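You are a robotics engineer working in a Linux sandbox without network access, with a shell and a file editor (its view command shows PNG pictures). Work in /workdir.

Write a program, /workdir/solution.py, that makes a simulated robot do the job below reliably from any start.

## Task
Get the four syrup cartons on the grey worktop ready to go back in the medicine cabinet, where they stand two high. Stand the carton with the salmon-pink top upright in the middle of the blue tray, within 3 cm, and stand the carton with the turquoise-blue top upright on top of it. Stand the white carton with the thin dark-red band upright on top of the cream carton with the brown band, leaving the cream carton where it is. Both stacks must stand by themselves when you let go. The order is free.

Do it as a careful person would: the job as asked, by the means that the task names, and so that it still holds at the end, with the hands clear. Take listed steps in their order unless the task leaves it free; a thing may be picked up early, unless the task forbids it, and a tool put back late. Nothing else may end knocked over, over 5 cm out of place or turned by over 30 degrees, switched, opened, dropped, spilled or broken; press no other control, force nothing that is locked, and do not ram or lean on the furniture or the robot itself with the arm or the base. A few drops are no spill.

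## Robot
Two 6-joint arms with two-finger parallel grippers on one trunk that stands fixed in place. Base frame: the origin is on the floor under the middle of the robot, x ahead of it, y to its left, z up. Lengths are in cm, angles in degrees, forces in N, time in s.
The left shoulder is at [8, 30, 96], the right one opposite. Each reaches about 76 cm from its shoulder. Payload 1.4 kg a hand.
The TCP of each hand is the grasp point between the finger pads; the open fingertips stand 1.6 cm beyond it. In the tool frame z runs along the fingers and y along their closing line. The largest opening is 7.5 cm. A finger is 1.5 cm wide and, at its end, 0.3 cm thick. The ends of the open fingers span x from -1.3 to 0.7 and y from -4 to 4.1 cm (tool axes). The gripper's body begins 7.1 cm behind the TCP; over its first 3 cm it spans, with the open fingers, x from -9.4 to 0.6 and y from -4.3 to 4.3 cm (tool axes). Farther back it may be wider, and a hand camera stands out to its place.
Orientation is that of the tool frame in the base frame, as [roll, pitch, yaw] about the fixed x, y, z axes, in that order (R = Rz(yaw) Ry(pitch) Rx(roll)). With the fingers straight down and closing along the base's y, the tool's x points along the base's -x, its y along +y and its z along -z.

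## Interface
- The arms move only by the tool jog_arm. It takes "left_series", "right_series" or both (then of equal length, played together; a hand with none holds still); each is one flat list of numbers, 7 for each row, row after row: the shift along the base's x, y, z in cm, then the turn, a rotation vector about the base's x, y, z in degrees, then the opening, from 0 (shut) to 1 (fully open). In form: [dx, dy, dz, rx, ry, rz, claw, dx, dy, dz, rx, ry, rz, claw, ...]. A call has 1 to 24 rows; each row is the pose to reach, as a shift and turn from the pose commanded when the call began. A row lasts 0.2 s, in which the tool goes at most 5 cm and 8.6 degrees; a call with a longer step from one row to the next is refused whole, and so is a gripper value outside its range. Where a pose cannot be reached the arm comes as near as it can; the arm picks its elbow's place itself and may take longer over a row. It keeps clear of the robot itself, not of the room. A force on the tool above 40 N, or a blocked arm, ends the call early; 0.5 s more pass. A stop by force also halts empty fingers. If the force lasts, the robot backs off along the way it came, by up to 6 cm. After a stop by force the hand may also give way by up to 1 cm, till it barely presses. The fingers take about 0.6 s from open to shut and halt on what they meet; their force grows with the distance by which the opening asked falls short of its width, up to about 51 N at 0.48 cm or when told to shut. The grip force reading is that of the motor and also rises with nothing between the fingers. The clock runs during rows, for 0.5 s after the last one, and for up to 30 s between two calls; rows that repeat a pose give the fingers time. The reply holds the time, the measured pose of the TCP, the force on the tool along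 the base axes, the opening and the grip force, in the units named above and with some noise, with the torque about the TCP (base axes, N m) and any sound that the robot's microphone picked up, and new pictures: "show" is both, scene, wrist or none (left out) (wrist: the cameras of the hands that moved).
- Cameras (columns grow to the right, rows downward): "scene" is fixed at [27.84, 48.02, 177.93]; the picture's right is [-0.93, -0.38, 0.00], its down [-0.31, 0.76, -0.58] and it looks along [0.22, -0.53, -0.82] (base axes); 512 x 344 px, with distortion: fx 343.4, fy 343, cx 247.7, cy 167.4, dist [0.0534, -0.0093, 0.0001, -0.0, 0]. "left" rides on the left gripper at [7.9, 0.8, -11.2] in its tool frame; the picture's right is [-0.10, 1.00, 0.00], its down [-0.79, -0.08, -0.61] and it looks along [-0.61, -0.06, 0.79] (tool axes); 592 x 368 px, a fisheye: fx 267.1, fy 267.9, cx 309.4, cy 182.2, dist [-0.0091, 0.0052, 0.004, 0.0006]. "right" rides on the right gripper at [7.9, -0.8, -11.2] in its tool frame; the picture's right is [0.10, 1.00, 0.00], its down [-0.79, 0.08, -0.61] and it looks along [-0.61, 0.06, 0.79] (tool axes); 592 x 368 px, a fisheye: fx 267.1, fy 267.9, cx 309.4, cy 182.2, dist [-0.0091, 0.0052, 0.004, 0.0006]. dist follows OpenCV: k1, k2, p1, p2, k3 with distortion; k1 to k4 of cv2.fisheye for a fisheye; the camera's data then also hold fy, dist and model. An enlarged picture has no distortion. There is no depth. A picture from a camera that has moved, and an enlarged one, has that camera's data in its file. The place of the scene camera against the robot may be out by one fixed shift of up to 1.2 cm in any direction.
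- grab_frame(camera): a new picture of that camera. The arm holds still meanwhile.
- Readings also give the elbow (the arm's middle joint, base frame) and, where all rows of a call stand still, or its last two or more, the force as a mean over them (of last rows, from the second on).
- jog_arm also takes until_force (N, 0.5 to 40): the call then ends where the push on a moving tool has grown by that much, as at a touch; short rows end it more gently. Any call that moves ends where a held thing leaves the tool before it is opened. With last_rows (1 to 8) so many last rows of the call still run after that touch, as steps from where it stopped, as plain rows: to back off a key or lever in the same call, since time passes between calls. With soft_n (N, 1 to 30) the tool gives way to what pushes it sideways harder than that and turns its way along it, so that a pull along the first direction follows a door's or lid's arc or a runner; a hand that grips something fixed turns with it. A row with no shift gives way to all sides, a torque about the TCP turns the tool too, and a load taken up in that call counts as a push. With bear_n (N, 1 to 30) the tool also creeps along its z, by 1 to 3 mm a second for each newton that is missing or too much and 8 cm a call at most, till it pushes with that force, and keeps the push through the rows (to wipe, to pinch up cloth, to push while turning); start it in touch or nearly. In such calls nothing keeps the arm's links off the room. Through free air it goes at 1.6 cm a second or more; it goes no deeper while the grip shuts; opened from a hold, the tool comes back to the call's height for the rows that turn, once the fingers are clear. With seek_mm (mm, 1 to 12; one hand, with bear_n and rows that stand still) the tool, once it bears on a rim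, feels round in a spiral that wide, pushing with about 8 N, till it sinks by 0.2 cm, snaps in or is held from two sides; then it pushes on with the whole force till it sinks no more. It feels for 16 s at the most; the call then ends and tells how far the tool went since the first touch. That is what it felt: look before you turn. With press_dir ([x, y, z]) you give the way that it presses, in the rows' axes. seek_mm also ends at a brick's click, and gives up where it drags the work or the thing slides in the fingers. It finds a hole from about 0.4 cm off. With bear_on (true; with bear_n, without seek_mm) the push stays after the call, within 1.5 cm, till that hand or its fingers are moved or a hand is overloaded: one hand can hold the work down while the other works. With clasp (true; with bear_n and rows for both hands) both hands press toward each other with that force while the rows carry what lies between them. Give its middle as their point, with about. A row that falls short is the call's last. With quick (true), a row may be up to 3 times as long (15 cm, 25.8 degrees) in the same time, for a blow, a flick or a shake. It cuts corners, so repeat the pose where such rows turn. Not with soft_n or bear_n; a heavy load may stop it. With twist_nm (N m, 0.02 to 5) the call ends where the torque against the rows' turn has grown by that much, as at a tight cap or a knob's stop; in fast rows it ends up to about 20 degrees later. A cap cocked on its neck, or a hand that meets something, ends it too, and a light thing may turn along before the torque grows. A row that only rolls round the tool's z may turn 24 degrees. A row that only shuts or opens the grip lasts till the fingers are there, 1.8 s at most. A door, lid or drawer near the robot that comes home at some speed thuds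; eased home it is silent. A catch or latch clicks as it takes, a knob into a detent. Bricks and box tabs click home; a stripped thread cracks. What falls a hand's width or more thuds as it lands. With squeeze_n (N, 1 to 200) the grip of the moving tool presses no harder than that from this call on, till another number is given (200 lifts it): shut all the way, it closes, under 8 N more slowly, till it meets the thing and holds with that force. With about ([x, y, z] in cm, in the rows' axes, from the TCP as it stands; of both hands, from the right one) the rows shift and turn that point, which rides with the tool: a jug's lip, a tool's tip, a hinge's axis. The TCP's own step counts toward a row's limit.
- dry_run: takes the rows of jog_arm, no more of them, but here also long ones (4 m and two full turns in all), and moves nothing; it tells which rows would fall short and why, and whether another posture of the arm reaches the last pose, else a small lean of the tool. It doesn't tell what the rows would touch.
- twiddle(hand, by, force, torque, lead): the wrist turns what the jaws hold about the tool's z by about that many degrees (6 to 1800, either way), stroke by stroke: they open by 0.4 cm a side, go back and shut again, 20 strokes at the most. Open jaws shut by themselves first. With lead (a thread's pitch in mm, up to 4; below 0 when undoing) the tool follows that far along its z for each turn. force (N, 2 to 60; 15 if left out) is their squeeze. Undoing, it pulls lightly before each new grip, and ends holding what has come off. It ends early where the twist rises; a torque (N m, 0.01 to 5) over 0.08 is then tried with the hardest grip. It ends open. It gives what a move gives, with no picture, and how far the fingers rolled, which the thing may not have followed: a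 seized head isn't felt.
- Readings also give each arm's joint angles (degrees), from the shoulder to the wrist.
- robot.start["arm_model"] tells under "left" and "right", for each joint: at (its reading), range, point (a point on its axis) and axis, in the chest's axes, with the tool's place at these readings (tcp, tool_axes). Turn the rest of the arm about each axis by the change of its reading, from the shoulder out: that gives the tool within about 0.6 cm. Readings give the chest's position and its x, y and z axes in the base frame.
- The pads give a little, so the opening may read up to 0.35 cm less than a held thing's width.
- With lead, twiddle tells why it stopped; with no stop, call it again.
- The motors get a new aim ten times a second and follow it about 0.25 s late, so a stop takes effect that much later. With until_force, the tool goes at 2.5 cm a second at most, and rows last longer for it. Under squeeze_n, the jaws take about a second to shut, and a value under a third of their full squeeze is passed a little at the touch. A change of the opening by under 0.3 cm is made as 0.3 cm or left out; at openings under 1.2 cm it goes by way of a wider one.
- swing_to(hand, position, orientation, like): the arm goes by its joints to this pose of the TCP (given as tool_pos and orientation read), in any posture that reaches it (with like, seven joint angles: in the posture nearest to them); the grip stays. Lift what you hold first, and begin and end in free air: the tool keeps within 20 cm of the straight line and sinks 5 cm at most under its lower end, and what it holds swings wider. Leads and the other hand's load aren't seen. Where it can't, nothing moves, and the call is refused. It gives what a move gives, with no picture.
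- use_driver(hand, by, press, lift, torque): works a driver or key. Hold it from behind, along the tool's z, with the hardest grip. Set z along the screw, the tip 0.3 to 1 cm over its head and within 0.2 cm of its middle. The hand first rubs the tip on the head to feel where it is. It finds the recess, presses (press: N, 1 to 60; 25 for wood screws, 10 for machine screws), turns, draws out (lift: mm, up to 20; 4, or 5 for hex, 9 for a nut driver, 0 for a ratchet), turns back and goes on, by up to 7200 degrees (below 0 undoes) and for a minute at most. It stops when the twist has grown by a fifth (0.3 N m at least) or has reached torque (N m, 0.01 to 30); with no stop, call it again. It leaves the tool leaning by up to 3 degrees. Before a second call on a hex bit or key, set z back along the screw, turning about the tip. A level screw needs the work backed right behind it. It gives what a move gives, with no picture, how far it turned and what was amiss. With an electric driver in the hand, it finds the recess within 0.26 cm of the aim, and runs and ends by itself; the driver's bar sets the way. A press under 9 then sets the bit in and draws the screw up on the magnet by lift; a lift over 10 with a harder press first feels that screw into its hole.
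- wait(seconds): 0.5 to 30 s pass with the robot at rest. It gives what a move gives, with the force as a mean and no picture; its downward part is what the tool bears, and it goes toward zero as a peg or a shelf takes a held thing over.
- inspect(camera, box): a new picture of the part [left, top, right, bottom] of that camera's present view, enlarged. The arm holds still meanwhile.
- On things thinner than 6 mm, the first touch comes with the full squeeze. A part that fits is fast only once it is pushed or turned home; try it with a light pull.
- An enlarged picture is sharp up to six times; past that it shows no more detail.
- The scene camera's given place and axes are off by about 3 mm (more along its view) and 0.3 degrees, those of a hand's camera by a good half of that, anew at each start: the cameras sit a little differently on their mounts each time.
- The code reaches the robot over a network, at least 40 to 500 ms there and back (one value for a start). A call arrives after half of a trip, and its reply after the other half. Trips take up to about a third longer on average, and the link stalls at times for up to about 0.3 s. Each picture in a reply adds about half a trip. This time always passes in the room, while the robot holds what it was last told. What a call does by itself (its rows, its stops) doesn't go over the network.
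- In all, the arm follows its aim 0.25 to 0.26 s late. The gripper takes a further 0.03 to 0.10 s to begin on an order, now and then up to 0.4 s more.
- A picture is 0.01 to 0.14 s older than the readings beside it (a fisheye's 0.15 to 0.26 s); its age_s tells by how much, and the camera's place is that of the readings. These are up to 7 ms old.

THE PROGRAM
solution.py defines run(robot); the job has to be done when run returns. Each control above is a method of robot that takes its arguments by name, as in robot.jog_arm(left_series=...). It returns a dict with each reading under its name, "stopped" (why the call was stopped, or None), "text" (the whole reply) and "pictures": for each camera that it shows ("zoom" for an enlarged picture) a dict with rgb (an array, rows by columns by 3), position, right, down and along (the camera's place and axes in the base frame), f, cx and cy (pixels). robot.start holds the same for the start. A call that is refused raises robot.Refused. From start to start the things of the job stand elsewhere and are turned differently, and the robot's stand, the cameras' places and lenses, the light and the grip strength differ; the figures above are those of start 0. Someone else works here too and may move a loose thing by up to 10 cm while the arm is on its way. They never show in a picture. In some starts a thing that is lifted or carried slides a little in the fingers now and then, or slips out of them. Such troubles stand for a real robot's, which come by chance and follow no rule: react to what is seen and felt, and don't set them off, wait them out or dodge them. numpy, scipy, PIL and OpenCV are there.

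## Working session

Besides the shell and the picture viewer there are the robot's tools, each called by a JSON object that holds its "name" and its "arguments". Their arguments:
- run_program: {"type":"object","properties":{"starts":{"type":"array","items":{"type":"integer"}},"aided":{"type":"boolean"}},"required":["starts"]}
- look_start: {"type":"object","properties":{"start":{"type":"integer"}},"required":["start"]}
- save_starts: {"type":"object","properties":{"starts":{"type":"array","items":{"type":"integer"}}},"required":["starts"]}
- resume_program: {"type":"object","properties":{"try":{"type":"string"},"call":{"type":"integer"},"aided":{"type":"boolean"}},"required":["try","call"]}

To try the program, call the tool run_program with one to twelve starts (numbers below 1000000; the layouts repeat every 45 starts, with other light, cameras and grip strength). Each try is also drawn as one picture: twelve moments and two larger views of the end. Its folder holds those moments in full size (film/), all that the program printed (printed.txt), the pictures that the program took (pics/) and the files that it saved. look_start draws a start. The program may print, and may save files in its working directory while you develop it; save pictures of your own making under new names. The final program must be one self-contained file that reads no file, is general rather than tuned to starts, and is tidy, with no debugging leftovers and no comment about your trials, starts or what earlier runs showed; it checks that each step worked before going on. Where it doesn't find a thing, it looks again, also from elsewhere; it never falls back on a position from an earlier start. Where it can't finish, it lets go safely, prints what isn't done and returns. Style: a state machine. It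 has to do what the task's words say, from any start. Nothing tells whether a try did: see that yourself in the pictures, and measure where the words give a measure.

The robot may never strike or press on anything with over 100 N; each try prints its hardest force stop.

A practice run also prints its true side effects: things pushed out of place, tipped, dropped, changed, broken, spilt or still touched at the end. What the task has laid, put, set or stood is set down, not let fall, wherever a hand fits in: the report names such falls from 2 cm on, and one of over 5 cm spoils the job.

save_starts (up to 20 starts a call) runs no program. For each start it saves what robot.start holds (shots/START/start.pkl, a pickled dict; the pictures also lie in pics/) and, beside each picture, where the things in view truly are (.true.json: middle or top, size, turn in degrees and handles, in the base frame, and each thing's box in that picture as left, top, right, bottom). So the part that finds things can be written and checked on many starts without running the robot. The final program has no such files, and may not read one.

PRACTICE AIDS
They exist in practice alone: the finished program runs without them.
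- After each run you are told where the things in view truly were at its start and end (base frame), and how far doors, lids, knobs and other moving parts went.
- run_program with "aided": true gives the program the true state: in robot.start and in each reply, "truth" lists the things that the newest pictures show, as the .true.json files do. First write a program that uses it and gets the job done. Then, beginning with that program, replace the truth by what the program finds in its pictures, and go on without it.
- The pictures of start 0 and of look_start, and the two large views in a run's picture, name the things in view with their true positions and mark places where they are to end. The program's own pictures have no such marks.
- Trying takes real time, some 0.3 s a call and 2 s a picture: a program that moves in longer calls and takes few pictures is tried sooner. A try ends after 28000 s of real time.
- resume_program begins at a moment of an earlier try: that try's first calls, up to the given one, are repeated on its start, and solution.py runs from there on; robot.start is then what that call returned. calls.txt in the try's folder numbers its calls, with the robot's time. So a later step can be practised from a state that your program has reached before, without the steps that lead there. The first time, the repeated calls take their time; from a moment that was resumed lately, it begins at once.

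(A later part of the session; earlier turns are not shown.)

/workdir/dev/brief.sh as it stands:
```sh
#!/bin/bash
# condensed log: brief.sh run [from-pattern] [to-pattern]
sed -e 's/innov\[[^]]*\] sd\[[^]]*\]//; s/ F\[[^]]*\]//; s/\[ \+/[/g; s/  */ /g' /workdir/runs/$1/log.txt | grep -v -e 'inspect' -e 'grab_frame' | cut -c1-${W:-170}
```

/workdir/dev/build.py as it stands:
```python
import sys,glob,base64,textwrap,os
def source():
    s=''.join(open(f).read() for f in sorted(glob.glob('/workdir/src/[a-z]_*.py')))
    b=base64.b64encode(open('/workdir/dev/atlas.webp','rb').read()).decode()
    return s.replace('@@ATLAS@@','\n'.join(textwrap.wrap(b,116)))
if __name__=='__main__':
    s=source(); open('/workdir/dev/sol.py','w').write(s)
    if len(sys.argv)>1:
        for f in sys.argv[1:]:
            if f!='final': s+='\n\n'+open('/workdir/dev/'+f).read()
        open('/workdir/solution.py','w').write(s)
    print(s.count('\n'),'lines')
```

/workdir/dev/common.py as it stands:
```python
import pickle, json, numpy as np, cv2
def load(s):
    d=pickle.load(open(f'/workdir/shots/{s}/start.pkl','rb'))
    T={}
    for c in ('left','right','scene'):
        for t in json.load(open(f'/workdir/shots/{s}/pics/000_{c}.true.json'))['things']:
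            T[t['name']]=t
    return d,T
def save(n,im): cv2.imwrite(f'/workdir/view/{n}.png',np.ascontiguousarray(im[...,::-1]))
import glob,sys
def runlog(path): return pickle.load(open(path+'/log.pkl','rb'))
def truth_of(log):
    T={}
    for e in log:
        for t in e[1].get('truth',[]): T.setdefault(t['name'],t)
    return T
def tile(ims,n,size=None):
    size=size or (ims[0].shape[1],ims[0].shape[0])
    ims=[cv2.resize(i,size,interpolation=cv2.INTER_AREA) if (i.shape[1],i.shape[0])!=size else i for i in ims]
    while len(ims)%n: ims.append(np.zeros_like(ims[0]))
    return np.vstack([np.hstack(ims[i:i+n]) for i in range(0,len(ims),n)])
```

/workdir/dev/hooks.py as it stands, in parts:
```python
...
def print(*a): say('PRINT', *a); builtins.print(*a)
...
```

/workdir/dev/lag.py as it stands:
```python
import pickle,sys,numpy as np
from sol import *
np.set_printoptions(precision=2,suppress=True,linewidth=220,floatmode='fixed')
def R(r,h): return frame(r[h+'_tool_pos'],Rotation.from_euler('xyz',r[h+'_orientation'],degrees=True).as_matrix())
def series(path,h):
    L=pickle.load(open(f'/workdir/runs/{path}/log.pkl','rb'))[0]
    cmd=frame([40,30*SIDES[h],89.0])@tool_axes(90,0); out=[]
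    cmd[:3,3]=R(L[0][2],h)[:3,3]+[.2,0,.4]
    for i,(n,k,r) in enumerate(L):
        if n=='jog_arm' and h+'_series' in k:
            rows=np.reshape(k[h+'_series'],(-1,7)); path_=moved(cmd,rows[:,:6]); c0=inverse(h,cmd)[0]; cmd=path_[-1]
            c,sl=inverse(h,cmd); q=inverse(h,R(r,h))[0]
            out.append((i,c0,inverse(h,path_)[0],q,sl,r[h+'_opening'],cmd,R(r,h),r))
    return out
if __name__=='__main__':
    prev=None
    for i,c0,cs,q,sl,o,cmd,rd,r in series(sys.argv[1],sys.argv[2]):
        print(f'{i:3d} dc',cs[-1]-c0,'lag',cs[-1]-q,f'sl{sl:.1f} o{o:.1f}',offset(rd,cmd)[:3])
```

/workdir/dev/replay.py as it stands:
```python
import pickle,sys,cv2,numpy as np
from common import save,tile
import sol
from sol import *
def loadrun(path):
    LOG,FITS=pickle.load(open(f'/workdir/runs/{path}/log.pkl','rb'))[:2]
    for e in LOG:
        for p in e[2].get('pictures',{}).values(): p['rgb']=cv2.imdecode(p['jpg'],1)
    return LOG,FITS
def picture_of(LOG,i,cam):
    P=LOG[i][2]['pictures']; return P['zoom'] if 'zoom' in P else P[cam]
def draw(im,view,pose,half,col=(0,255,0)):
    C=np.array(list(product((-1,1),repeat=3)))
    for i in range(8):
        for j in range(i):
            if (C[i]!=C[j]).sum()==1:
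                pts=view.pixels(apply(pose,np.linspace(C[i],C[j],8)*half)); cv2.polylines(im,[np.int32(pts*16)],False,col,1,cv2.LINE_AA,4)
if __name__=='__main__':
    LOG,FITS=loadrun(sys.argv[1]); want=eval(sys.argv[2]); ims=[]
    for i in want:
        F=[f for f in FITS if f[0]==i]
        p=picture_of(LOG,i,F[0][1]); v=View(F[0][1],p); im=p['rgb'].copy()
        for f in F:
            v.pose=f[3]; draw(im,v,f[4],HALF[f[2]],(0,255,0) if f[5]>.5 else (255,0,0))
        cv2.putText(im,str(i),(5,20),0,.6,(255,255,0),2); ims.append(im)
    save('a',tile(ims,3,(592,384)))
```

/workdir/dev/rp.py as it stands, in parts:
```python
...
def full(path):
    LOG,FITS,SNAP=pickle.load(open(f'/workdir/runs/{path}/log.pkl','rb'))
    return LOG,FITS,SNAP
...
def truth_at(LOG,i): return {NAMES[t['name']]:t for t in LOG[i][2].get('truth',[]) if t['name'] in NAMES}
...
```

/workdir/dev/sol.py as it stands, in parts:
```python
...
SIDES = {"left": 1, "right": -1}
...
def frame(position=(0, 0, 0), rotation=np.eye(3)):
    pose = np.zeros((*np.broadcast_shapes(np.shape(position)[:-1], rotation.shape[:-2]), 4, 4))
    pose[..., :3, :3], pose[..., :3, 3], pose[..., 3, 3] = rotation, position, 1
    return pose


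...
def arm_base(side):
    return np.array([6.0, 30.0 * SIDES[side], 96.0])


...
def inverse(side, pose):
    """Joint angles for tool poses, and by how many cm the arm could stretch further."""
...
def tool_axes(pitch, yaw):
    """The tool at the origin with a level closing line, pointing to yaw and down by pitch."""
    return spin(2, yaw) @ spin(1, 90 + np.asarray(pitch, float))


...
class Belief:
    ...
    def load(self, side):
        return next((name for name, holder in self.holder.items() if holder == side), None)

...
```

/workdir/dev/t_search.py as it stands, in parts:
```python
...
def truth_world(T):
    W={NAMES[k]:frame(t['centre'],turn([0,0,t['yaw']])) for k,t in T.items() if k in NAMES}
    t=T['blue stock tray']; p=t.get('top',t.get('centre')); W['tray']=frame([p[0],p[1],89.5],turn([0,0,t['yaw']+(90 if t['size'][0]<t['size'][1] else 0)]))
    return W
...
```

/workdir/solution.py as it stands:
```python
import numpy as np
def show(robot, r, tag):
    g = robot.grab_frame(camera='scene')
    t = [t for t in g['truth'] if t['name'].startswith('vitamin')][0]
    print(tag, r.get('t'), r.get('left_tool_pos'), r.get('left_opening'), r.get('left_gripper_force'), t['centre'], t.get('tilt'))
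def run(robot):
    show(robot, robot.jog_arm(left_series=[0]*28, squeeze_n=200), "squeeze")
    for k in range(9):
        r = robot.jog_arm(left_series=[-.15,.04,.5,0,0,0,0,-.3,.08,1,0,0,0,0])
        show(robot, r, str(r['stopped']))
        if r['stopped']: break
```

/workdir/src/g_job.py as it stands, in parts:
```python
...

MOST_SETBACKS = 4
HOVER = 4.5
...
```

{"name": "resume_program", "arguments": {"try": "011_start12", "call": 155, "aided": true}}

```text
start 12: the program ran to its end; ended at 304 s after 16 calls; force stops 0; side effects: vitamin C syrup carton was let fall 4 cm into its place; picture: runs/014_start12/film.png
truly, at the start (base frame, cm): vitamin C syrup carton middle [52.6, 2.4, 92.7], turned 30.0 degrees; blue stock tray top [79.6, 6.1, 87.3], turned -180.0 degrees; multivitamin carton middle [50.6, -12.7, 92.5], turned -89.0 degrees; allergy syrup carton middle [54.3, 12.5, 92.3], turned 15.0 degrees; cough syrup carton middle [44.4, 1.1, 92.3], turned 90.0 degrees; top supply chest drawer middle [64.2, -5.0, 74.4], slid to 0.0 (shut 0.0, open 44.5); second supply chest drawer middle [64.2, -5.0, 60.9], slid to 0.0 (shut 0.0, open 44.5)
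truly, at the end (base frame, cm): vitamin C syrup carton middle [75.0, 6.5, 93.1], turned 75.0 degrees; blue stock tray top [79.6, 6.1, 87.3], turned -180.0 degrees; multivitamin carton middle [50.6, -12.7, 92.5], turned -89.0 degrees; allergy syrup carton middle [44.5, 1.0, 103.0], turned 0.0 degrees; cough syrup carton middle [44.4, 1.1, 92.3], turned 90.0 degrees; blue stock tray middle [79.6, 6.1, 89.5], turned -180.0 degrees; top supply chest drawer middle [64.2, -5.0, 74.4], slid to 0.0 (shut 0.0, open 44.5)
truly, parts that move: top supply chest drawer slides from 0 (shut) to 445 (open) mm: 0 at the start, 0 to 0 on the way, 0 at the end; second supply chest drawer slides from 0 (shut) to 445 (open) mm: 0 at the start, 0 to 0 on the way, 0 at the end
squeeze 291.6 [75.2, 7.6, 97.72] 4.33 58.6 [75.3, 7.2, 93.2] 3
None 293.3 [74.91, 7.71, 98.07] 4.33 57.7 [75.0, 7.3, 93.6] 4
None 295.0 [74.62, 7.79, 99.32] 4.33 58.2 [74.7, 7.4, 94.8] 4
None 296.6 [74.34, 7.92, 99.45] 4.33 57.9 [74.4, 7.5, 94.9] 5
None 298.5 [74.08, 8.06, 100.96] 4.33 58.6 [74.1, 7.6, 96.4] 4
None 300.2 [73.7, 8.08, 101.56] 4.33 58.3 [73.7, 7.7, 97.0] 5
None 301.9 [73.5, 8.1, 102.8] 4.45 0.1 [75.2, 6.4, 93.2] 2
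stopped in row 1 (left hand): the held thing left the tool; the commanded pose is now the measured one 303.5 [73.42, 8.16, 104.1] 0.0 45.8 [75.0, 6.5, 93.1] 0
```

```bash
cd /workdir/dev; sed -i 's/^MOST_SETBACKS = 4/MOST_SETBACKS = 7/' ../src/g_job.py; python build.py hooks.py
```

```text
1519 lines
```

{"name": "run_program", "arguments": {"starts": [15,18,28,30,33,35,41,43,44,9,10,14], "aided": true}}

```text
start 15: the program ran to its end; ended at 181 s after 129 calls; force stops 0; side effects: none; picture: runs/015_start15/film.png
truly, at the start (base frame, cm): vitamin C syrup carton middle [48.9, -13.5, 92.7], turned 84.0 degrees; blue stock tray top [81.1, -9.0, 87.3], turned -59.0 degrees; multivitamin carton middle [51.3, -33.2, 92.5], turned 172.0 degrees; allergy syrup carton middle [61.8, 15.3, 92.3], turned 29.0 degrees; cough syrup carton middle [49.2, 1.1, 92.3], turned -36.0 degrees
truly, at the end (base frame, cm): vitamin C syrup carton middle [78.1, -9.7, 93.1], turned 105.0 degrees; blue stock tray top [81.1, -9.0, 87.3], turned -59.0 degrees; multivitamin carton middle [77.8, -9.4, 104.3], turned -165.0 degrees; allergy syrup carton middle [49.1, 0.9, 103.0], turned 53.0 degrees; cough syrup carton middle [49.2, 1.1, 92.3], turned -36.0 degrees
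truly, parts that move: top supply chest drawer slides from 0 (shut) to 445 (open) mm: 0 at the start, 0 to 0 on the way, 0 at the end; second supply chest drawer slides from 0 (shut) to 445 (open) mm: 0 at the start, 0 to 0 on the way, 0 at the end
Setback: the left arm stopped: stopped in row 5 (left hand): the held thing left the tool; the commanded pose is now the measured one
Both stacks stand.

start 18: the program ran to its end; ended at 181 s after 151 calls; force stops 0; side effects: none; picture: runs/015_start18/film.png
truly, at the start (base frame, cm): vitamin C syrup carton middle [49.3, -18.0, 92.7], turned 126.0 degrees; blue stock tray top [80.4, -10.0, 87.3], turned 180.0 degrees; multivitamin carton middle [75.2, -29.8, 92.5], turned 87.0 degrees; allergy syrup carton middle [51.6, -1.8, 92.3], turned 16.0 degrees; cough syrup carton middle [62.8, 2.3, 92.3], turned -139.0 degrees; top supply chest drawer middle [59.2, -10.0, 74.4], slid to 0.0 (shut 0.0, open 44.5); second supply chest drawer middle [59.2, -10.0, 60.9], slid to 0.0 (shut 0.0, open 44.5)
truly, at the end (base frame, cm): vitamin C syrup carton middle [78.4, -10.0, 93.1], turned 105.0 degrees; blue stock tray top [80.4, -10.0, 87.3], turned 180.0 degrees; multivitamin carton middle [78.6, -10.0, 104.3], turned 106.0 degrees; allergy syrup carton middle [63.3, 2.4, 103.0], turned 41.0 degrees; cough syrup carton middle [62.8, 2.3, 92.3], turned -139.0 degrees
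truly, parts that move: top supply chest drawer slides from 0 (shut) to 445 (open) mm: 0 at the start, 0 to 0 on the way, 0 at the end; second supply chest drawer slides from 0 (shut) to 445 (open) mm: 0 at the start, 0 to 0 on the way, 0 at the end
Setback: not found: turquoise
Setback: not found: turquoise
Setback: not found: turquoise
Both stacks stand.

start 28: the program ran to its end; ended at 314 s after 156 calls; force stops 0; side effects: none; picture: runs/015_start28/film.png
truly, at the start (base frame, cm): vitamin C syrup carton middle [54.7, -7.3, 92.7], turned 57.0 degrees; blue stock tray top [79.1, -7.7, 87.3], turned -150.0 degrees; multivitamin carton middle [51.9, -15.9, 92.5], turned -7.0 degrees; allergy syrup carton middle [47.2, 21.9, 92.3], turned 119.0 degrees; cough syrup carton middle [44.4, -8.0, 92.3], turned -136.0 degrees; top supply chest drawer middle [64.2, -5.0, 74.4], slid to 0.0 (shut 0.0, open 44.5); second supply chest drawer middle [64.2, -5.0, 60.9], slid to 0.0 (shut 0.0, open 44.5)
truly, at the end (base frame, cm): vitamin C syrup carton middle [77.2, -8.0, 93.1], turned 17.0 degrees; blue stock tray top [79.1, -7.7, 87.3], turned -150.0 degrees; multivitamin carton middle [77.7, -7.7, 104.3], turned -73.0 degrees; allergy syrup carton middle [44.7, -8.0, 103.0], turned 134.0 degrees; cough syrup carton middle [44.4, -8.0, 92.3], turned -136.0 degrees
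truly, parts that move: top supply chest drawer slides from 0 (shut) to 445 (open) mm: 0 at the start, 0 to 0 on the way, 0 at the end; second supply chest drawer slides from 0 (shut) to 445 (open) mm: 0 at the start, 0 to 0 on the way, 0 at the end
Both stacks stand.

start 30: the program ran to its end; ended at 183 s after 113 calls; force stops 0; side effects: none; picture: runs/015_start30/film.png
truly, at the start (base frame, cm): vitamin C syrup carton middle [50.7, -2.3, 92.7], turned -5.0 degrees; blue stock tray top [79.9, 6.2, 87.3], turned 154.0 degrees; multivitamin carton middle [53.1, -13.9, 92.5], turned 37.0 degrees; allergy syrup carton middle [52.9, 19.7, 92.3], turned 155.0 degrees; cough syrup carton middle [44.7, 12.8, 92.3], turned -33.0 degrees; top supply chest drawer middle [64.2, -5.0, 74.4], slid to 0.0 (shut 0.0, open 44.5); second supply chest drawer middle [64.2, -5.0, 60.9], slid to 0.0 (shut 0.0, open 44.5)
truly, at the end (base frame, cm): vitamin C syrup carton middle [77.9, 6.7, 93.1], turned -18.0 degrees; blue stock tray top [79.9, 6.2, 87.3], turned 154.0 degrees; multivitamin carton middle [78.4, 6.7, 104.3], turned 72.0 degrees; allergy syrup carton middle [44.7, 12.7, 103.0], turned 146.0 degrees; cough syrup carton middle [44.7, 12.8, 92.3], turned -33.0 degrees
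truly, parts that move: top supply chest drawer slides from 0 (shut) to 445 (open) mm: 0 at the start, 0 to 0 on the way, 0 at the end; second supply chest drawer slides from 0 (shut) to 445 (open) mm: 0 at the start, 0 to 0 on the way, 0 at the end
Both stacks stand.

start 33: the program ran to its end; ended at 229 s after 164 calls; force stops 0; side effects: none; picture: runs/015_start33/film.png
truly, at the start (base frame, cm): vitamin C syrup carton middle [55.1, -1.4, 92.7], turned -47.0 degrees; blue stock tray top [81.1, -11.5, 87.3], turned 163.0 degrees; multivitamin carton middle [56.0, -17.9, 92.5], turned 24.0 degrees; allergy syrup carton middle [49.5, 15.6, 92.3], turned 69.0 degrees; cough syrup carton middle [45.2, -1.2, 92.3], turned -116.0 degrees; top supply chest drawer middle [64.2, -5.0, 74.4], slid to 0.0 (shut 0.0, open 44.5); second supply chest drawer middle [64.2, -5.0, 60.9], slid to 0.0 (shut 0.0, open 44.5)
truly, at the end (base frame, cm): vitamin C syrup carton middle [79.3, -12.2, 93.1], turned -77.0 degrees; blue stock tray top [81.1, -11.5, 87.3], turned 163.0 degrees; multivitamin carton middle [79.9, -11.8, 104.3], turned 14.0 degrees; allergy syrup carton middle [45.3, -1.2, 103.0], turned 64.0 degrees; cough syrup carton middle [45.2, -1.2, 92.3], turned -116.0 degrees
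truly, parts that move: top supply chest drawer slides from 0 (shut) to 445 (open) mm: 0 at the start, 0 to 0 on the way, 0 at the end; second supply chest drawer slides from 0 (shut) to 445 (open) mm: 0 at the start, 0 to 0 on the way, 0 at the end
Setback: the carton didn't touch down where it should
Both stacks stand.

start 35: the program ran to its end; ended at 167 s after 116 calls; force stops 0; side effects: none; picture: runs/015_start35/film.png
truly, at the start (base frame, cm): vitamin C syrup carton middle [55.6, -18.1, 92.7], turned 92.0 degrees; blue stock tray top [77.6, -10.9, 87.3], turned -4.0 degrees; multivitamin carton middle [53.3, -31.3, 92.5], turned 42.0 degrees; allergy syrup carton middle [55.2, 17.9, 92.3], turned -73.0 degrees; cough syrup carton middle [56.2, -11.2, 92.3], turned -160.0 degrees; top supply chest drawer middle [69.2, -5.0, 74.4], slid to 0.0 (shut 0.0, open 44.5); blue stock tray middle [77.6, -10.9, 89.5], turned -4.0 degrees
truly, at the end (base frame, cm): vitamin C syrup carton middle [77.0, -10.9, 93.1], turned 105.0 degrees; blue stock tray top [77.6, -10.9, 87.3], turned -4.0 degrees; multivitamin carton middle [77.2, -10.7, 104.3], turned 15.0 degrees; allergy syrup carton middle [56.6, -11.3, 103.0], turned -70.0 degrees; cough syrup carton middle [56.2, -11.2, 92.3], turned -160.0 degrees
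truly, parts that move: top supply chest drawer slides from 0 (shut) to 445 (open) mm: 0 at the start, 0 to 0 on the way, 0 at the end; second supply chest drawer slides from 0 (shut) to 445 (open) mm: 0 at the start, 0 to 0 on the way, 0 at the end
Both stacks stand.

start 41: the program ran to its end; ended at 259 s after 148 calls; force stops 0; side effects: none; picture: runs/015_start41/film.png
truly, at the start (base frame, cm): vitamin C syrup carton middle [52.2, -24.7, 92.7], turned -71.0 degrees; blue stock tray top [79.7, -8.7, 87.3], turned -45.0 degrees; multivitamin carton middle [45.2, -31.1, 92.5], turned -152.0 degrees; allergy syrup carton middle [47.7, 12.1, 92.3], turned -48.0 degrees; cough syrup carton middle [46.7, -6.1, 92.3], turned -14.0 degrees; top supply chest drawer middle [64.2, -5.0, 74.4], slid to 0.0 (shut 0.0, open 44.5)
truly, at the end (base frame, cm): vitamin C syrup carton middle [78.1, -7.8, 93.1], turned -97.0 degrees; blue stock tray top [79.7, -8.7, 87.3], turned -45.0 degrees; multivitamin carton middle [78.7, -7.6, 104.3], turned -163.0 degrees; allergy syrup carton middle [46.8, -6.1, 103.0], turned -14.0 degrees; cough syrup carton middle [46.7, -6.1, 92.3], turned -14.0 degrees
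truly, parts that move: top supply chest drawer slides from 0 (shut) to 445 (open) mm: 0 at the start, 0 to 0 on the way, 0 at the end; second supply chest drawer slides from 0 (shut) to 445 (open) mm: 0 at the start, 0 to 0 on the way, 0 at the end
Both stacks stand.

start 43: the program ran to its end; ended at 278 s after 188 calls; force stops 0; side effects: none; picture: runs/015_start43/film.png
truly, at the start (base frame, cm): vitamin C syrup carton middle [53.8, -18.6, 92.7], turned 48.0 degrees; blue stock tray top [78.1, -2.7, 87.3], turned 66.0 degrees; multivitamin carton middle [48.4, -25.9, 92.5], turned -161.0 degrees; allergy syrup carton middle [53.9, 12.6, 92.3], turned -151.0 degrees; cough syrup carton middle [49.0, -6.3, 92.3], turned 139.0 degrees; top supply chest drawer middle [64.2, -5.0, 74.4], slid to 0.0 (shut 0.0, open 44.5)
truly, at the end (base frame, cm): vitamin C syrup carton middle [76.4, -3.3, 93.1], turned 123.0 degrees; blue stock tray top [78.6, -2.5, 87.3], turned 66.0 degrees; multivitamin carton middle [76.6, -3.2, 104.3], turned -147.0 degrees; allergy syrup carton middle [49.3, -6.4, 103.0], turned -131.0 degrees; cough syrup carton middle [49.0, -6.3, 92.3], turned 139.0 degrees
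truly, parts that move: top supply chest drawer slides from 0 (shut) to 445 (open) mm: 0 at the start, 0 to 0 on the way, 0 at the end; second supply chest drawer slides from 0 (shut) to 445 (open) mm: 0 at the start, 0 to 0 on the way, 0 at the end
Both stacks stand.

start 44: the program ran to its end; ended at 282 s after 165 calls; force stops 0; side effects: none; picture: runs/015_start44/film.png
truly, at the start (base frame, cm): vitamin C syrup carton middle [47.8, -16.0, 92.7], turned -159.0 degrees; blue stock tray top [75.4, -7.5, 87.3], turned -90.0 degrees; multivitamin carton middle [45.0, -22.9, 92.5], turned 177.0 degrees; allergy syrup carton middle [56.3, 12.7, 92.3], turned -93.0 degrees; cough syrup carton middle [45.9, -1.2, 92.3], turned 38.0 degrees; top supply chest drawer middle [64.2, -10.0, 74.4], slid to 0.0 (shut 0.0, open 44.5)
truly, at the end (base frame, cm): vitamin C syrup carton middle [73.5, -8.0, 93.1], turned -163.0 degrees; blue stock tray top [75.5, -7.5, 87.3], turned -90.0 degrees; multivitamin carton middle [73.5, -8.3, 104.3], turned -163.0 degrees; allergy syrup carton middle [46.1, -1.4, 103.0], turned -142.0 degrees; cough syrup carton middle [45.9, -1.2, 92.3], turned 38.0 degrees
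truly, parts that move: top supply chest drawer slides from 0 (shut) to 445 (open) mm: 0 at the start, 0 to 0 on the way, 0 at the end; second supply chest drawer slides from 0 (shut) to 445 (open) mm: 0 at the start, 0 to 0 on the way, 0 at the end
Setback: the carton didn't touch down where it should
Both stacks stand.

start 9: the program ran to its end; ended at 158 s after 110 calls; force stops 0; side effects: none; picture: runs/015_start9/film.png
truly, at the start (base frame, cm): vitamin C syrup carton middle [44.4, -3.6, 92.7], turned -179.0 degrees; blue stock tray top [80.0, -10.4, 87.3], turned -169.0 degrees; multivitamin carton middle [57.4, -27.5, 92.5], turned -178.0 degrees; allergy syrup carton middle [51.1, 13.4, 92.3], turned 119.0 degrees; cough syrup carton middle [62.7, -7.6, 92.3], turned -90.0 degrees; top supply chest drawer middle [59.2, -5.0, 74.4], slid to 0.0 (shut 0.0, open 44.5)
truly, at the end (base frame, cm): vitamin C syrup carton middle [78.2, -11.0, 93.1], turned -165.0 degrees; multivitamin carton middle [78.6, -10.8, 104.3], turned -165.0 degrees; allergy syrup carton middle [62.5, -7.5, 103.0], turned 89.0 degrees; cough syrup carton middle [62.7, -7.6, 92.3], turned -90.0 degrees
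truly, parts that move: top supply chest drawer slides from 0 (shut) to 445 (open) mm: 0 at the start, 0 to 0 on the way, 0 at the end; second supply chest drawer slides from 0 (shut) to 445 (open) mm: 0 at the start, 0 to 0 on the way, 0 at the end
Both stacks stand.

start 10: the program ran to its end; ended at 162 s after 113 calls; force stops 0; side effects: none; picture: runs/015_start10/film.png
truly, at the start (base frame, cm): vitamin C syrup carton middle [46.7, -16.5, 92.7], turned -40.0 degrees; blue stock tray top [66.9, -0.4, 87.3], turned 15.0 degrees; multivitamin carton middle [45.9, -25.9, 92.5], turned -20.0 degrees; allergy syrup carton middle [49.2, 12.1, 92.3], turned 29.0 degrees; cough syrup carton middle [45.8, 3.4, 92.3], turned 68.0 degrees; blue stock tray middle [66.9, -0.4, 89.5], turned 15.0 degrees; top supply chest drawer middle [64.2, -5.0, 74.4], slid to 0.0 (shut 0.0, open 44.5)
truly, at the end (base frame, cm): vitamin C syrup carton middle [67.4, -0.5, 93.1], turned -3.0 degrees; blue stock tray top [66.9, -0.4, 87.3], turned 15.0 degrees; multivitamin carton middle [67.5, -0.3, 104.3], turned 25.0 degrees; allergy syrup carton middle [45.7, 3.2, 103.0], turned 68.0 degrees; cough syrup carton middle [45.8, 3.4, 92.3], turned 68.0 degrees
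truly, parts that move: top supply chest drawer slides from 0 (shut) to 445 (open) mm: 0 at the start, 0 to 0 on the way, 0 at the end; second supply chest drawer slides from 0 (shut) to 445 (open) mm: 0 at the start, 0 to 0 on the way, 0 at the end
Both stacks stand.

start 14: the program ran to its end; ended at 173 s after 112 calls; force stops 0; side effects: none; picture: runs/015_start14/film.png
truly, at the start (base frame, cm): vitamin C syrup carton middle [52.8, -31.9, 92.7], turned -140.0 degrees; blue stock tray top [71.0, -15.1, 87.3], turned 17.0 degrees; multivitamin carton middle [44.4, -27.0, 92.5], turned 178.0 degrees; allergy syrup carton middle [52.2, 12.9, 92.3], turned -43.0 degrees; cough syrup carton middle [49.5, -13.4, 92.3], turned -25.0 degrees; blue stock tray middle [71.0, -15.1, 89.5], turned 17.0 degrees; top supply chest drawer middle [64.2, -5.0, 74.4], slid to 0.0 (shut 0.0, open 44.5)
truly, at the end (base frame, cm): vitamin C syrup carton middle [72.0, -14.7, 93.1], turned -155.0 degrees; blue stock tray top [71.2, -15.0, 87.3], turned 16.0 degrees; multivitamin carton middle [72.4, -14.6, 104.3], turned -155.0 degrees; allergy syrup carton middle [49.8, -13.7, 103.0], turned -26.0 degrees; cough syrup carton middle [49.5, -13.4, 92.3], turned -25.0 degrees
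truly, parts that move: top supply chest drawer slides from 0 (shut) to 445 (open) mm: 0 at the start, 0 to 0 on the way, 0 at the end; second supply chest drawer slides from 0 (shut) to 445 (open) mm: 0 at the start, 0 to 0 on the way, 0 at the end
Both stacks stand.
```

```bash
cd /workdir; W=150 dev/brief.sh 015_start15 | grep -v -e '^ \(scene\|left\|right\) \(cream\|white\|turq\)' | sed -n '/== carry pink/,/== approach turq/p' | cut -c1-140; W=150 dev/brief.sh 015_start15 | grep -e ' tray scene' | tail -2;  tail -1 runs/015_start15/log.txt
```

```text
== carry pink
 route clear 3.5 top 104 0.1s
 #77 t117.0 r 19r d[27.92 3.78 3.68] -> [75.53 -9.88 100.72] err[0.03 0.16 1.22] 2.5deg sl0.25 o4.37 g19.5 
 right pink True q0.64/21 grip[0.02 1.11 2.81] p15.8 tilt3.3 low92.98 T err[1.12 -0.19 -1.76] tilt=5
 left pink False q0.02/1 q0.02/1 grip[0.02 1.11 2.81] p15.8 tilt3.3 low92.98 T err[1.32 -0.19 -0.86] tilt=5
 tray scene True q0.95 [82.03 -8.96] T err[0.54 -0.02]
== set_down pink
 #81 t120.2 r 8r d[1.10 0.17 -3.17] -> [76.59 -9.71 96.35] err[-0.04 -0.00 -1.20] 0.9deg sl0.94 o4.37 g19.9 
 #82 t121.5 r 4r d[0.22 0.06 0.70] -> [76.92 -9.64 97.23] err[0.11 0.01 0.18] 0.4deg sl0.73 o4.37 g19.5 
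 #83 t122.7 r 3r d[0.00 0.02 -0.50] -> [76.93 -9.60 97.12] err[0.01 0.02 0.39] 0.1deg sl0.68 o4.37 g19.5 
 #84 t123.9 r 3r d[0.02 -0.00 -0.50] -> [76.93 -9.55 97.22] err[-0.02 0.05 0.60] 0.6deg sl0.77 o4.37 g19.2 
 #85 t125.0 r 3r d[-0.00 -0.05 -0.50] -> [76.96 -9.72 96.37] err[0.03 -0.12 -0.35] 0.3deg sl0.77 o4.37 g19.3 
 #86 t126.2 r 3r d[0.19 0.14 -0.50] -> [77.09 -9.60 95.66] err[-0.06 -0.02 -0.21] 0.5deg sl0.66 o4.37 g19.5 
 #87 t127.3 r 3r d[0.26 0.10 -0.50] -> [77.48 -9.46 95.72] err[0.13 0.04 0.56] 0.5deg sl0.47 o4.37 g19.7 
 #88 t128.5 r 3r d[-0.03 0.00 -0.50] -> [77.50 -9.44 95.70] err[0.05 0.02 0.48] 0.8deg sl0.57 o4.37 g20.0 
 #89 t129.6 r 3r d[-0.04 -0.01 -0.50] -> [77.53 -9.46 95.67] err[0.07 -0.01 0.47] 1.1deg sl0.67 o4.37 g19.3 
== release pink
 #91 t131.3 r 4r d[0.00 0.00 0.00] -> [77.74 -9.42 95.74] err[0.21 0.04 0.07] 0.5deg sl0.57 o7.47 g0.1 
 #93 t134.0 r 10r d[-2.78 -0.85 7.00] -> [75.38 -10.17 101.48] err[0.42 0.10 -1.26] 0.2deg sl1.53 o7.47 g0.0 
== choose pink
 PLAN tu r c17 p11 s1.2 b1.5 l8 pink[78.87 -9.83] 0.0s
== approach turquoise
 tray scene True q1.00 [82.08 -9.17] T err[0.71 -0.03]
 tray scene True q0.93 [81.99 -9.02] T err[0.78 -0.03]
END cpu 20 calls 130 {'tray': array([81.88, -9.02, 89.50]), 'pink': array([79.23, -9.45, 93.10]), 'turquoise': array([ 78.86,  -9.18, 104.30]), 'cream': array([50.23,  1.31, 92.36]), 'white': array([ 50.18,   1.13, 103.06])}
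```

```bash
cd /workdir/dev; python lag.py 011_start12 left | sed -n '1,62p' | awk '{$1=$1};1' | sed 's/\[ /[/g' | cut -c1-135 | sed -n '4,44p'
```

```text
48 dc [-25.11 38.11 -21.41 -33.43 12.46 -15.96] lag [0.03 1.71 -2.14 1.27 -0.39 -0.78] sl2.9 o7.5 [0.21 -0.28 -0.75]
52 dc [0.00 0.00 0.00 0.00 0.00 0.00] lag [0.01 1.62 -2.00 1.11 -0.27 -0.79] sl2.9 o7.5 [0.21 -0.27 -0.70]
53 dc [0.71 0.25 4.24 -3.14 -0.12 -0.45] lag [0.45 1.35 -1.90 1.71 -0.66 -0.46] sl3.5 o7.5 [0.35 0.18 -0.69]
54 dc [0.43 -0.25 0.06 0.62 -0.37 0.36] lag [0.29 1.14 -2.07 1.60 -0.55 -0.21] sl3.5 o7.5 [0.30 0.04 -0.25]
55 dc [-0.15 -0.23 -0.14 -0.13 0.10 0.24] lag [0.21 0.95 -2.25 1.49 -0.44 -0.26] sl3.5 o7.5 [0.29 -0.04 0.16]
56 dc [-0.08 -0.18 -0.20 -0.11 0.11 -0.05] lag [0.14 0.80 -2.61 1.93 -0.45 -0.26] sl3.5 o7.5 [0.23 -0.11 0.46]
57 dc [-0.07 1.57 5.66 -7.29 -0.00 -0.00] lag [0.24 1.64 -2.12 1.43 -0.51 -0.24] sl4.5 o7.5 [0.35 -0.06 -0.77]
59 dc [0.48 0.82 0.70 -0.88 -1.25 -0.01] lag [0.48 1.50 -2.19 1.67 -1.03 -0.29] sl4.6 o7.5 [0.38 0.10 -0.62]
60 dc [0.00 0.00 0.00 0.00 0.00 0.00] lag [0.40 1.49 -2.34 2.02 -0.85 -0.32] sl4.6 o4.4 [0.35 0.06 -0.63]
61 dc [0.00 -1.81 -4.70 6.52 -0.00 0.00] lag [0.40 -0.15 -3.27 0.59 -0.87 -0.32] sl3.8 o4.4 [0.62 -0.11 2.64]
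63 dc [13.82 9.87 -26.72 12.31 13.50 -3.24] lag [13.06 10.49 -10.40 -4.13 12.12 -3.53] sl0.6 o2.3 [11.71 16.17 -2.58]
64 dc [0.00 0.00 0.00 0.00 0.00 0.00] lag [13.07 10.39 -10.11 -4.53 12.10 -3.54] sl0.6 o7.5 [11.73 16.17 -2.55]
69 dc [-1.30 -2.33 15.19 -13.59 -0.93 -0.28] lag [13.11 7.70 -5.59 -6.97 11.44 -3.75] sl2.1 o7.5 [11.55 16.03 -2.02]
73 dc [0.00 0.00 0.00 0.00 0.00 0.00] lag [13.13 7.71 -5.63 -6.94 11.43 -3.75] sl2.1 o7.5 [11.56 16.04 -2.01]
74 dc [-0.11 -0.12 4.10 -4.60 -0.48 -0.45] lag [12.99 7.40 -4.53 -7.62 11.89 -4.03] sl2.6 o7.5 [11.45 16.00 -2.29]
75 dc [-0.17 -0.25 1.08 -0.82 0.51 -0.06] lag [12.92 7.33 -5.43 -6.62 12.11 -4.06] sl2.8 o7.5 [11.44 15.94 -1.83]
76 dc [-0.10 -0.18 -0.71 0.91 0.25 -0.05] lag [12.82 7.17 -6.17 -5.71 12.35 -4.11] sl2.7 o7.5 [11.44 15.88 -1.38]
77 dc [-0.10 -0.12 -0.81 0.94 0.24 -0.05] lag [12.97 7.21 -6.34 -5.76 12.45 -4.15] sl2.6 o7.5 [11.62 16.02 -1.27]
78 dc [0.12 2.56 4.16 -6.91 0.12 -0.10] lag [13.12 9.53 -6.69 -6.40 12.15 -4.25] sl3.2 o7.5 [11.71 16.11 -3.56]
80 dc [0.17 2.00 0.45 -1.15 -0.43 0.31] lag [13.21 10.01 -7.80 -5.11 11.81 -3.70] sl3.2 o7.5 [11.67 16.20 -3.82]
81 dc [0.00 0.00 0.00 0.00 0.00 0.00] lag [13.16 9.98 -7.80 -5.09 11.75 -3.74] sl3.2 o4.4 [11.62 16.14 -3.79]
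82 dc [0.00 -2.51 -3.23 5.74 -0.00 0.00] lag [13.23 7.75 -8.12 -5.74 11.79 -3.74] sl2.7 o4.4 [11.92 16.06 -0.54]
84 dc [11.72 15.85 -37.58 18.46 15.61 -2.57] lag [10.90 17.95 -24.37 0.25 14.62 -4.11] sl-5.7 o4.4 [12.21 16.43 -1.08]
89 dc [0.23 1.21 0.00 2.02 0.66 0.68] lag [10.49 12.28 -13.26 -4.06 15.37 -3.29] sl-6.7 o4.4 [12.00 16.41 -1.58]
90 dc [-0.18 0.55 0.00 0.61 0.48 0.43] lag [10.38 10.89 -11.19 -6.24 15.64 -2.85] sl-6.8 o4.4 [12.12 16.32 -0.78]
91 dc [-0.09 -0.25 0.00 -1.10 0.19 -0.06] lag [10.44 10.40 -11.00 -5.93 14.94 -3.05] sl-6.8 o4.4 [11.94 16.23 -0.37]
92 dc [-0.00 0.49 0.00 -0.46 -0.41 -0.05] lag [10.30 10.63 -11.12 -6.20 15.07 -3.12] sl-6.9 o4.4 [12.04 16.08 -0.52]
93 dc [-0.10 0.56 0.00 -0.67 -0.04 -0.04] lag [10.29 9.29 -7.19 -7.56 14.92 -3.13] sl-7.0 o4.4 [11.95 16.08 -1.59]
94 dc [0.00 0.17 0.00 0.59 -0.13 0.14] lag [10.33 8.60 -6.92 -8.62 14.78 -2.98] sl-6.9 o4.4 [11.98 16.07 -0.59]
95 dc [-0.03 0.81 0.00 -1.53 -0.10 -0.15] lag [10.31 9.06 -6.48 -8.82 14.74 -3.15] sl-7.0 o4.4 [12.08 16.05 -1.53]
96 dc [-0.00 0.41 0.00 -0.19 -0.06 0.03] lag [10.19 8.05 -4.46 -9.29 15.10 -3.11] sl-7.1 o4.4 [11.99 16.05 -1.79]
97 dc [-0.07 0.34 0.00 0.08 0.22 0.11] lag [10.17 8.59 -6.80 -6.26 15.25 -2.99] sl-7.1 o4.4 [11.76 16.13 -1.78]
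98 dc [-0.02 0.11 0.00 0.85 0.18 0.21] lag [10.24 9.76 -8.19 -6.24 15.14 -2.88] sl-7.1 o4.4 [11.92 16.13 -2.15]
99 dc [0.02 0.41 0.00 -0.18 -0.01 -0.02] lag [10.20 10.26 -9.21 -4.56 15.28 -2.89] sl-7.1 o4.4 [11.78 16.17 -2.65]
100 dc [-0.01 0.17 0.00 0.66 0.09 0.12] lag [10.18 8.79 -5.46 -6.60 15.30 -2.67] sl-7.1 o4.4 [11.73 16.17 -3.11]
103 dc [0.00 0.00 0.00 0.00 0.00 0.00] lag [10.19 8.64 -7.27 -5.45 15.30 -2.68] sl-7.1 o7.5 [11.70 16.19 -1.87]
105 dc [0.51 -7.40 0.00 7.38 -0.50 0.08] lag [10.67 17.35 -23.54 1.58 14.84 -2.62] sl-5.4 o7.5 [11.56 16.20 -1.38]
107 dc [19.38 -37.76 33.28 12.79 -20.46 14.68] lag [11.20 23.85 -22.18 -10.28 12.89 -3.00] sl2.2 o7.5 [11.27 16.21 -2.62]
108 dc [25.80 -55.58 67.42 1.59 -28.03 14.86] lag [11.13 19.95 4.50 -40.06 10.01 -10.55] sl18.7 o7.5 [11.47 16.18 -2.90]
143 dc [-24.20 56.00 -63.09 -5.79 26.11 -12.81] lag [10.52 25.19 -22.39 -13.50 13.37 -4.30] sl2.8 o7.5 [12.10 16.17 -2.76]
144 dc [-21.16 40.21 -37.61 -13.99 22.66 -16.63] lag [10.27 20.79 -27.64 3.29 15.10 -3.34] sl-5.4 o7.5 [11.83 15.78 -3.22]
```

```bash
cd /workdir; for r in 011_start12 015_start33 015_start44; do echo "--- $r"; W=200 dev/brief.sh $r | grep -v -e ' tray ' | awk '/== carry/{n=0; delete a} {a[n++]=$0} /== set_down/{} /TROUBLE the carton/{for(i=0;i<n;i++) print a[i]; c=9} c>0{c--; if ($0 ~ /grip\[/) print}' | grep -e 'grip\[' -e '^ #' | sed 's/ o4.*//; s/ t[0-9.]* / /' | cut -c1-130 | tail -22; done
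```

```text
--- 011_start12
 #209 l 20r d[1.31 5.32 20.98] -> [51.89 -7.61 118.90] err[0.11 -0.40 1.21] 0.9deg sl0.07
 #210 l 20r d[21.69 16.22 -4.99] -> [73.62 8.86 113.85] err[0.04 0.25 -0.06] 2.3deg sl0.67
 left turquoise True q0.91/33 grip[-0.11 -0.60 4.36] p11.9 tilt8.0 low102.94 T err[-0.12 0.49 -0.23] tilt=8
 scene turquoise True q0.69/16 grip[-0.10 -0.62 4.35] p11.7 tilt7.9 low103.02 T err[-0.16 0.39 -0.13] tilt=8
 right turquoise True q0.84/34 grip[-0.11 -0.60 4.35] p11.7 tilt8.0 low103.20 T err[-0.27 0.34 0.04] tilt=8
 scene turquoise True q0.56/12 grip[-0.10 -0.61 4.35] p11.7 tilt8.0 low103.19 T err[-0.26 0.33 0.04] tilt=8
 #215 l 6r d[1.44 -0.66 -1.98] -> [75.22 8.37 111.85] err[0.16 0.17 -0.02] 0.7deg sl0.32
 #216 l 3r d[0.11 -0.19 -0.50] -> [75.40 8.21 111.42] err[0.07 0.03 0.07] 0.2deg sl0.17
 #217 l 3r d[0.16 -0.13 -0.50] -> [75.51 8.12 110.91] err[-0.05 0.04 -0.01] 0.1deg sl0.22
 #218 l 3r d[0.29 -0.13 -0.50] -> [75.74 8.04 110.58] err[-0.06 0.05 0.17] 0.2deg sl0.20
 #219 l 3r d[0.27 -0.12 -0.50] -> [76.00 7.87 109.98] err[-0.01 -0.05 -0.10] 0.1deg sl0.15
 #220 l 3r d[0.31 -0.07 -0.50] -> [76.31 7.74 109.54] err[-0.00 -0.06 0.06] 0.2deg sl0.04
 #221 l 3r d[0.13 0.01 -0.50] -> [76.53 7.70 107.81] err[0.09 -0.05 -1.23] 1.7deg sl-0.00
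 left turquoise True q0.91/33 grip[-0.12 -0.58 4.36] p12.0 tilt6.8 low102.80 T err[-0.34 0.21 0.14] tilt=6
 right turquoise True q0.65/24 grip[-0.12 -0.58 4.37] p12.0 tilt6.6 low102.68 T err[-0.34 0.20 0.01] tilt=6
--- 015_start33
 #59 l 15r d[-3.89 -17.54 14.70] -> [45.04 -2.24 112.37] err[0.31 -0.04 0.71] 0.9deg sl8.20
 left white True q0.38/12 q0.38/12 grip[-0.25 -0.45 2.09] p33.6 tilt2.0 low103.12 T err[-0.34 -0.10 2.97] tilt=2
 scene white False q0.15/6 q0.15/6 grip[-0.25 -0.45 2.09] p33.6 tilt2.0 low103.11 T err[-0.34 -0.09 2.96] tilt=2
 right white True q0.43/9 q0.43/9 grip[-0.24 -0.46 2.08] p33.9 tilt2.3 low103.09 T err[-0.30 -0.10 2.95] tilt=2
 scene white False q0.20/7 q0.20/7 grip[-0.24 -0.47 2.08] p33.9 tilt2.3 low103.09 T err[-0.30 -0.10 2.95] tilt=2
 #64 l 7r d[0.01 -0.04 -3.04] -> [45.20 -2.37 109.81] err[0.15 -0.09 0.48] 1.2deg sl9.53
 #65 l 4r d[-0.14 0.09 -0.98] -> [45.25 -2.40 109.74] err[0.19 -0.12 0.91] 1.7deg sl9.81
 #66 l 5r d[-0.19 0.12 -0.91] -> [45.21 -2.44 109.70] err[0.15 -0.16 0.87] 1.6deg sl9.80
 #67 l 3r d[-0.11 0.11 -0.50] -> [45.25 -2.42 109.64] err[0.15 -0.09 0.44] 1.2deg sl9.86
 #68 l 3r d[-0.13 0.10 -0.50] -> [45.24 -2.46 109.61] err[0.12 -0.14 0.47] 1.0deg sl9.77
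 #69 l 3r d[-0.13 0.13 -0.50] -> [45.24 -2.44 109.58] err[0.13 -0.11 0.47] 0.9deg sl9.76
 #70 l 3r d[-0.13 0.11 -0.50] -> [45.21 -2.48 109.57] err[0.10 -0.15 0.49] 0.9deg sl9.76
 #71 l 3r d[-0.11 0.14 -0.50] -> [45.22 -2.48 109.54] err[0.12 -0.14 0.47] 0.9deg sl9.74
 #72 l 3r d[-0.11 0.14 -0.50] -> [45.19 -2.50 109.51] err[0.08 -0.16 0.47] 1.0deg sl9.80
 left white True q0.39/12 q0.39/12 grip[-0.28 -0.47 2.06] p33.8 tilt7.7 low101.74 T err[0.10 -0.33 2.92] tilt=7
--- 015_start44
 #89 r 16r d[23.51 8.20 3.95] -> [70.27 -8.85 102.20] err[0.11 -0.09 1.19] 1.6deg sl0.47
 right pink True q0.68/21 grip[1.27 -0.16 4.22] p25.4 tilt1.9 low93.48 T err[1.07 0.33 0.28] tilt=1
 scene pink True q0.77/23 grip[1.25 -0.18 4.21] p25.1 tilt1.4 low93.39 T err[0.89 0.11 0.17] tilt=1
 left pink True q0.71/31 grip[1.26 -0.19 4.22] p25.1 tilt1.3 low93.23 T err[0.95 0.01 0.10] tilt=1
 scene pink True q0.70/21 grip[1.26 -0.19 4.22] p25.1 tilt1.3 low93.20 T err[0.96 -0.02 0.07] tilt=1
 #94 r 7r d[1.36 0.50 -3.34] -> [71.76 -8.23 99.75] err[0.13 0.12 0.89] 0.9deg sl0.00
 #95 r 5r d[0.12 -0.11 -1.39] -> [71.99 -8.20 96.49] err[0.11 0.14 -1.87] 0.9deg sl0.24
 #96 r 5r d[-0.12 -0.15 1.86] -> [71.78 -8.32 99.07] err[-0.09 0.03 0.72] 0.4deg sl0.05
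 #97 r 3r d[-0.02 -0.04 -0.50] -> [71.39 -8.46 94.75] err[-0.37 -0.10 -3.82] 4.6deg sl0.07
 left pink True q0.64/24 grip[1.23 -0.21 4.23] p25.2 tilt1.7 low93.67 T err[0.85 -0.16 -0.05] tilt=1
```

```bash
cd /workdir; grep -e '#9[4-8] ' runs/015_start44/log.txt | cut -c1-260; grep -c "out of reach" runs/01[15]_*/log.txt | tr '\n' ' '; grep -h -A1 "out of reach" runs/01[15]_*/log.txt | sed 's/ F\[[^]]*\]//; s/\[ \+/[/g; s/  */ /g' | cut -c1-230 | head -12; cd dev; python - <<'E'
from rp import *
for run,h,idx in (('015_start44','right',(89,94,95,96,97,98)),('011_start12','left',(219,220,221,222))):
    LOG,FITS,SNAP=full(run)
    for i in idx:
        n,k,r=LOG[i]; print(i,r[h+'_joint angles'],r[h+'_ft_force'],np.reshape(k[h+'_series'],(-1,7))[-1,:6], {a:b['foot_top_z'] for a,b in truth_at(LOG,i).items() if a in('pink','turquoise')})
E
```

```text
  #94 t170.3 r 7r d[ 1.36  0.50 -3.34] -> [71.76 -8.23 99.75] err[0.13 0.12 0.89] 0.9deg sl0.00 F[-0.90 -1.10  1.80] o4.37 g18.4   
  #95 t172.1 r 5r d[ 0.12 -0.11 -1.39] -> [71.99 -8.20 96.49] err[ 0.11  0.14 -1.87] 0.9deg sl0.24 F[-7.10 -2.00 -3.90] o4.37 g18.8   
  #96 t173.9 r 5r d[-0.12 -0.15  1.86] -> [71.78 -8.32 99.07] err[-0.09  0.03  0.72] 0.4deg sl0.05 F[-6.80 -1.90 -1.10] o4.37 g19.3   
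  #97 t175.3 r 3r d[-0.02 -0.04 -0.50] -> [71.39 -8.46 94.75] err[-0.37 -0.10 -3.82] 4.6deg sl0.07 F[ 9.00  4.00 -2.50] o4.37 g18.2   
  #98 t177.9 r 9r d[-3.22 -0.31  6.01] -> [ 68.97  -8.95 102.84] err[ 0.80 -0.18  2.08] 2.9deg sl0.44 F[ 4.40  0.90 -1.30] o4.37 g19.2   
runs/011_start0/log.txt:0 runs/011_start1/log.txt:0 runs/011_start11/log.txt:0 runs/011_start12/log.txt:0 runs/011_start13/log.txt:0 runs/011_start2/log.txt:0 runs/011_start4/log.txt:0 runs/011_start8/log.txt:0 runs/015_start10/log.txt:0 runs/015_start14/log.txt:0 runs/015_start15/log.txt:0 runs/015_start18/log.txt:0 runs/015_start28/log.txt:0 runs/015_start30/log.txt:0 runs/015_start33/log.txt:0 runs/015_start35/log.txt:0 runs/015_start41/log.txt:0 runs/015_start43/log.txt:1 runs/015_start44/log.txt:0 runs/015_start9/log.txt:0  #44 t75.7 r 4r d[0.00 0.00 0.00] -> [73.85 -4.65 100.86] err[0.00 -0.11 0.07] 0.1deg sl0.12 o7.44 g0.0 right hand out of reach, approached as far as the arm can: row 1 (row 1: the arm is stretched; short by 0.0 cm and 3.0 degrees
 #45 grab_frame {'camera': 'right'}
89 [21.0, 57.9, 0.0, 29.6, 30.1, 103.5, 8.2] [3.3, 0.3, 1.6] [ 23.51   8.20   3.95  -0.91  -3.79 -14.40] {'pink': [93.2, 104.8], 'turquoise': [87.0, 98.0]}
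94 [21.0, 67.3, 0.0, 17.0, 33.2, 103.6, 9.2] [-0.9, -1.1, 1.8] [ 1.36  0.50 -3.34  0.99  0.85 -0.45] {'pink': [90.9, 102.4], 'turquoise': [87.0, 98.0]}
95 [20.8, 66.3, 0.0, 25.3, 27.8, 103.3, 9.6] [-7.1, -2.0, -3.9] [ 0.12 -0.11 -1.39  0.10  0.93  0.08] {'pink': [87.4, 98.9], 'turquoise': [87.0, 98.0]}
96 [20.8, 67.5, 0.0, 17.8, 32.9, 103.0, 9.6] [-6.8, -1.9, -1.1] [-0.12 -0.15  1.86  0.32 -0.86  0.13] {'pink': [88.0, 99.6], 'turquoise': [87.0, 98.0]}
97 [20.7, 69.6, 0.0, 20.1, 33.3, 103.0, 9.7] [9.0, 4.0, -2.5] [-0.02 -0.04 -0.50 -0.18  0.17 -0.02] {'pink': [88.4, 99.9], 'turquoise': [87.0, 98.0]}
98 [21.2, 56.6, 0.0, 28.7, 34.9, 103.5, 9.8] [4.4, 0.9, -1.3] [-3.22 -0.31  6.01 -0.04 -0.01 -0.00] {'pink': [93.7, 105.2], 'turquoise': [87.0, 98.0]}
219 [16.3, 63.6, 0.0, 22.5, 6.5, 85.3, 2.5] [-5.6, 2.5, -2.1] [ 0.27 -0.12 -0.50  0.11  0.11  0.03] {'pink': [87.4, 98.8], 'turquoise': [99.2, 110.8]}
220 [16.4, 66.3, 0.0, 18.2, 8.0, 85.4, 2.5] [-2.5, 1.5, -1.3] [ 0.31 -0.07 -0.50  0.09  0.10  0.03] {'pink': [87.4, 98.8], 'turquoise': [98.7, 110.3]}
221 [16.4, 69.3, 0.0, 14.3, 10.6, 85.4, 2.2] [0.8, 0.5, -1.9] [ 0.13  0.01 -0.50  0.10  0.18  0.03] {'pink': [87.4, 98.8], 'turquoise': [98.8, 110.3]}
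222 [16.4, 53.5, 0.0, 32.2, 8.5, 85.4, 2.1] [5.5, -2.1, -0.5] [-3.50  1.08  5.95  0.00 -0.00  0.00] {'pink': [87.4, 98.8], 'turquoise': [102.7, 114.1]}
```

```bash
cd /workdir/dev; python - <<'E'
from t_search import *
from scipy.optimize import brentq
for z in (108.3,97.3):
    print(z,[ (p,round(brentq(lambda r: inverse('right',frame([6+r,-30,z])@tool_axes(p,0))[1]-0.7,50,90),1)) for p in (-5,-1,3,7,11,15,20,25,32)])
D=[]
for s in range(45):
    W=truth_world(load(s)[1]); t=W['tray'][:2,3]; D.append((round(min(np.linalg.norm(t-arm_base(h)[:2]) for h in SIDES),1),s))
print([(float(a),b) for a,b in sorted(D)[::-1]][:26])
E
```

```text
108.3 [(-5, 75.1), (-1, 74.4), (3, 73.4), (7, 72.3), (11, 71.0), (15, 69.6), (20, 67.6), (25, 65.4), (32, 62.1)]
97.3 [(-5, 77.1), (-1, 76.8), (3, 76.2), (7, 75.5), (11, 74.6), (15, 73.6), (20, 72.1), (25, 70.4), (32, 67.8)]
[(78.0, 15), (78.0, 0), (77.8, 1), (77.6, 30), (77.4, 12), (77.3, 33), (77.1, 43), (77.0, 18), (76.9, 4), (76.7, 41), (76.6, 9), (76.4, 28), (76.4, 11), (76.1, 2), (75.9, 25), (75.6, 37), (75.4, 5), (74.8, 31), (74.5, 6), (74.3, 39), (74.2, 19), (74.1, 35), (74.0, 23), (73.8, 42), (73.8, 26), (73.7, 22)]
```

```bash
cd /workdir; cat > solution.py <<'E'
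import numpy as np
def show(r, tag):
    t = [t for t in r['truth'] if t['name'].startswith('vitamin')]
    print(tag, r.get('t'), r.get('right_tool_pos'), r.get('right_joint angles')[1:5], r['right_ft_force'], t and (t[0]['foot_top_z'][0], t[0]['centre'][0], t[0].get('tilt')))
def run(robot):
    robot.grab_frame(camera='scene')
    for k in range(3): show(robot.wait(seconds=0.5), 'wait')
    show(robot.jog_arm(right_series=[-.01,-.02,-.25,-.09,.08,0,0]+[-0.02,-0.04,-0.50,-0.18,0.17,-0.02,0]*2), 'row')
    for k in range(4): show(robot.wait(seconds=0.5), 'wait')
    for k in range(3): show(robot.jog_arm(right_series=[0]*7), 'still')
E
```

```text
(no output)
```

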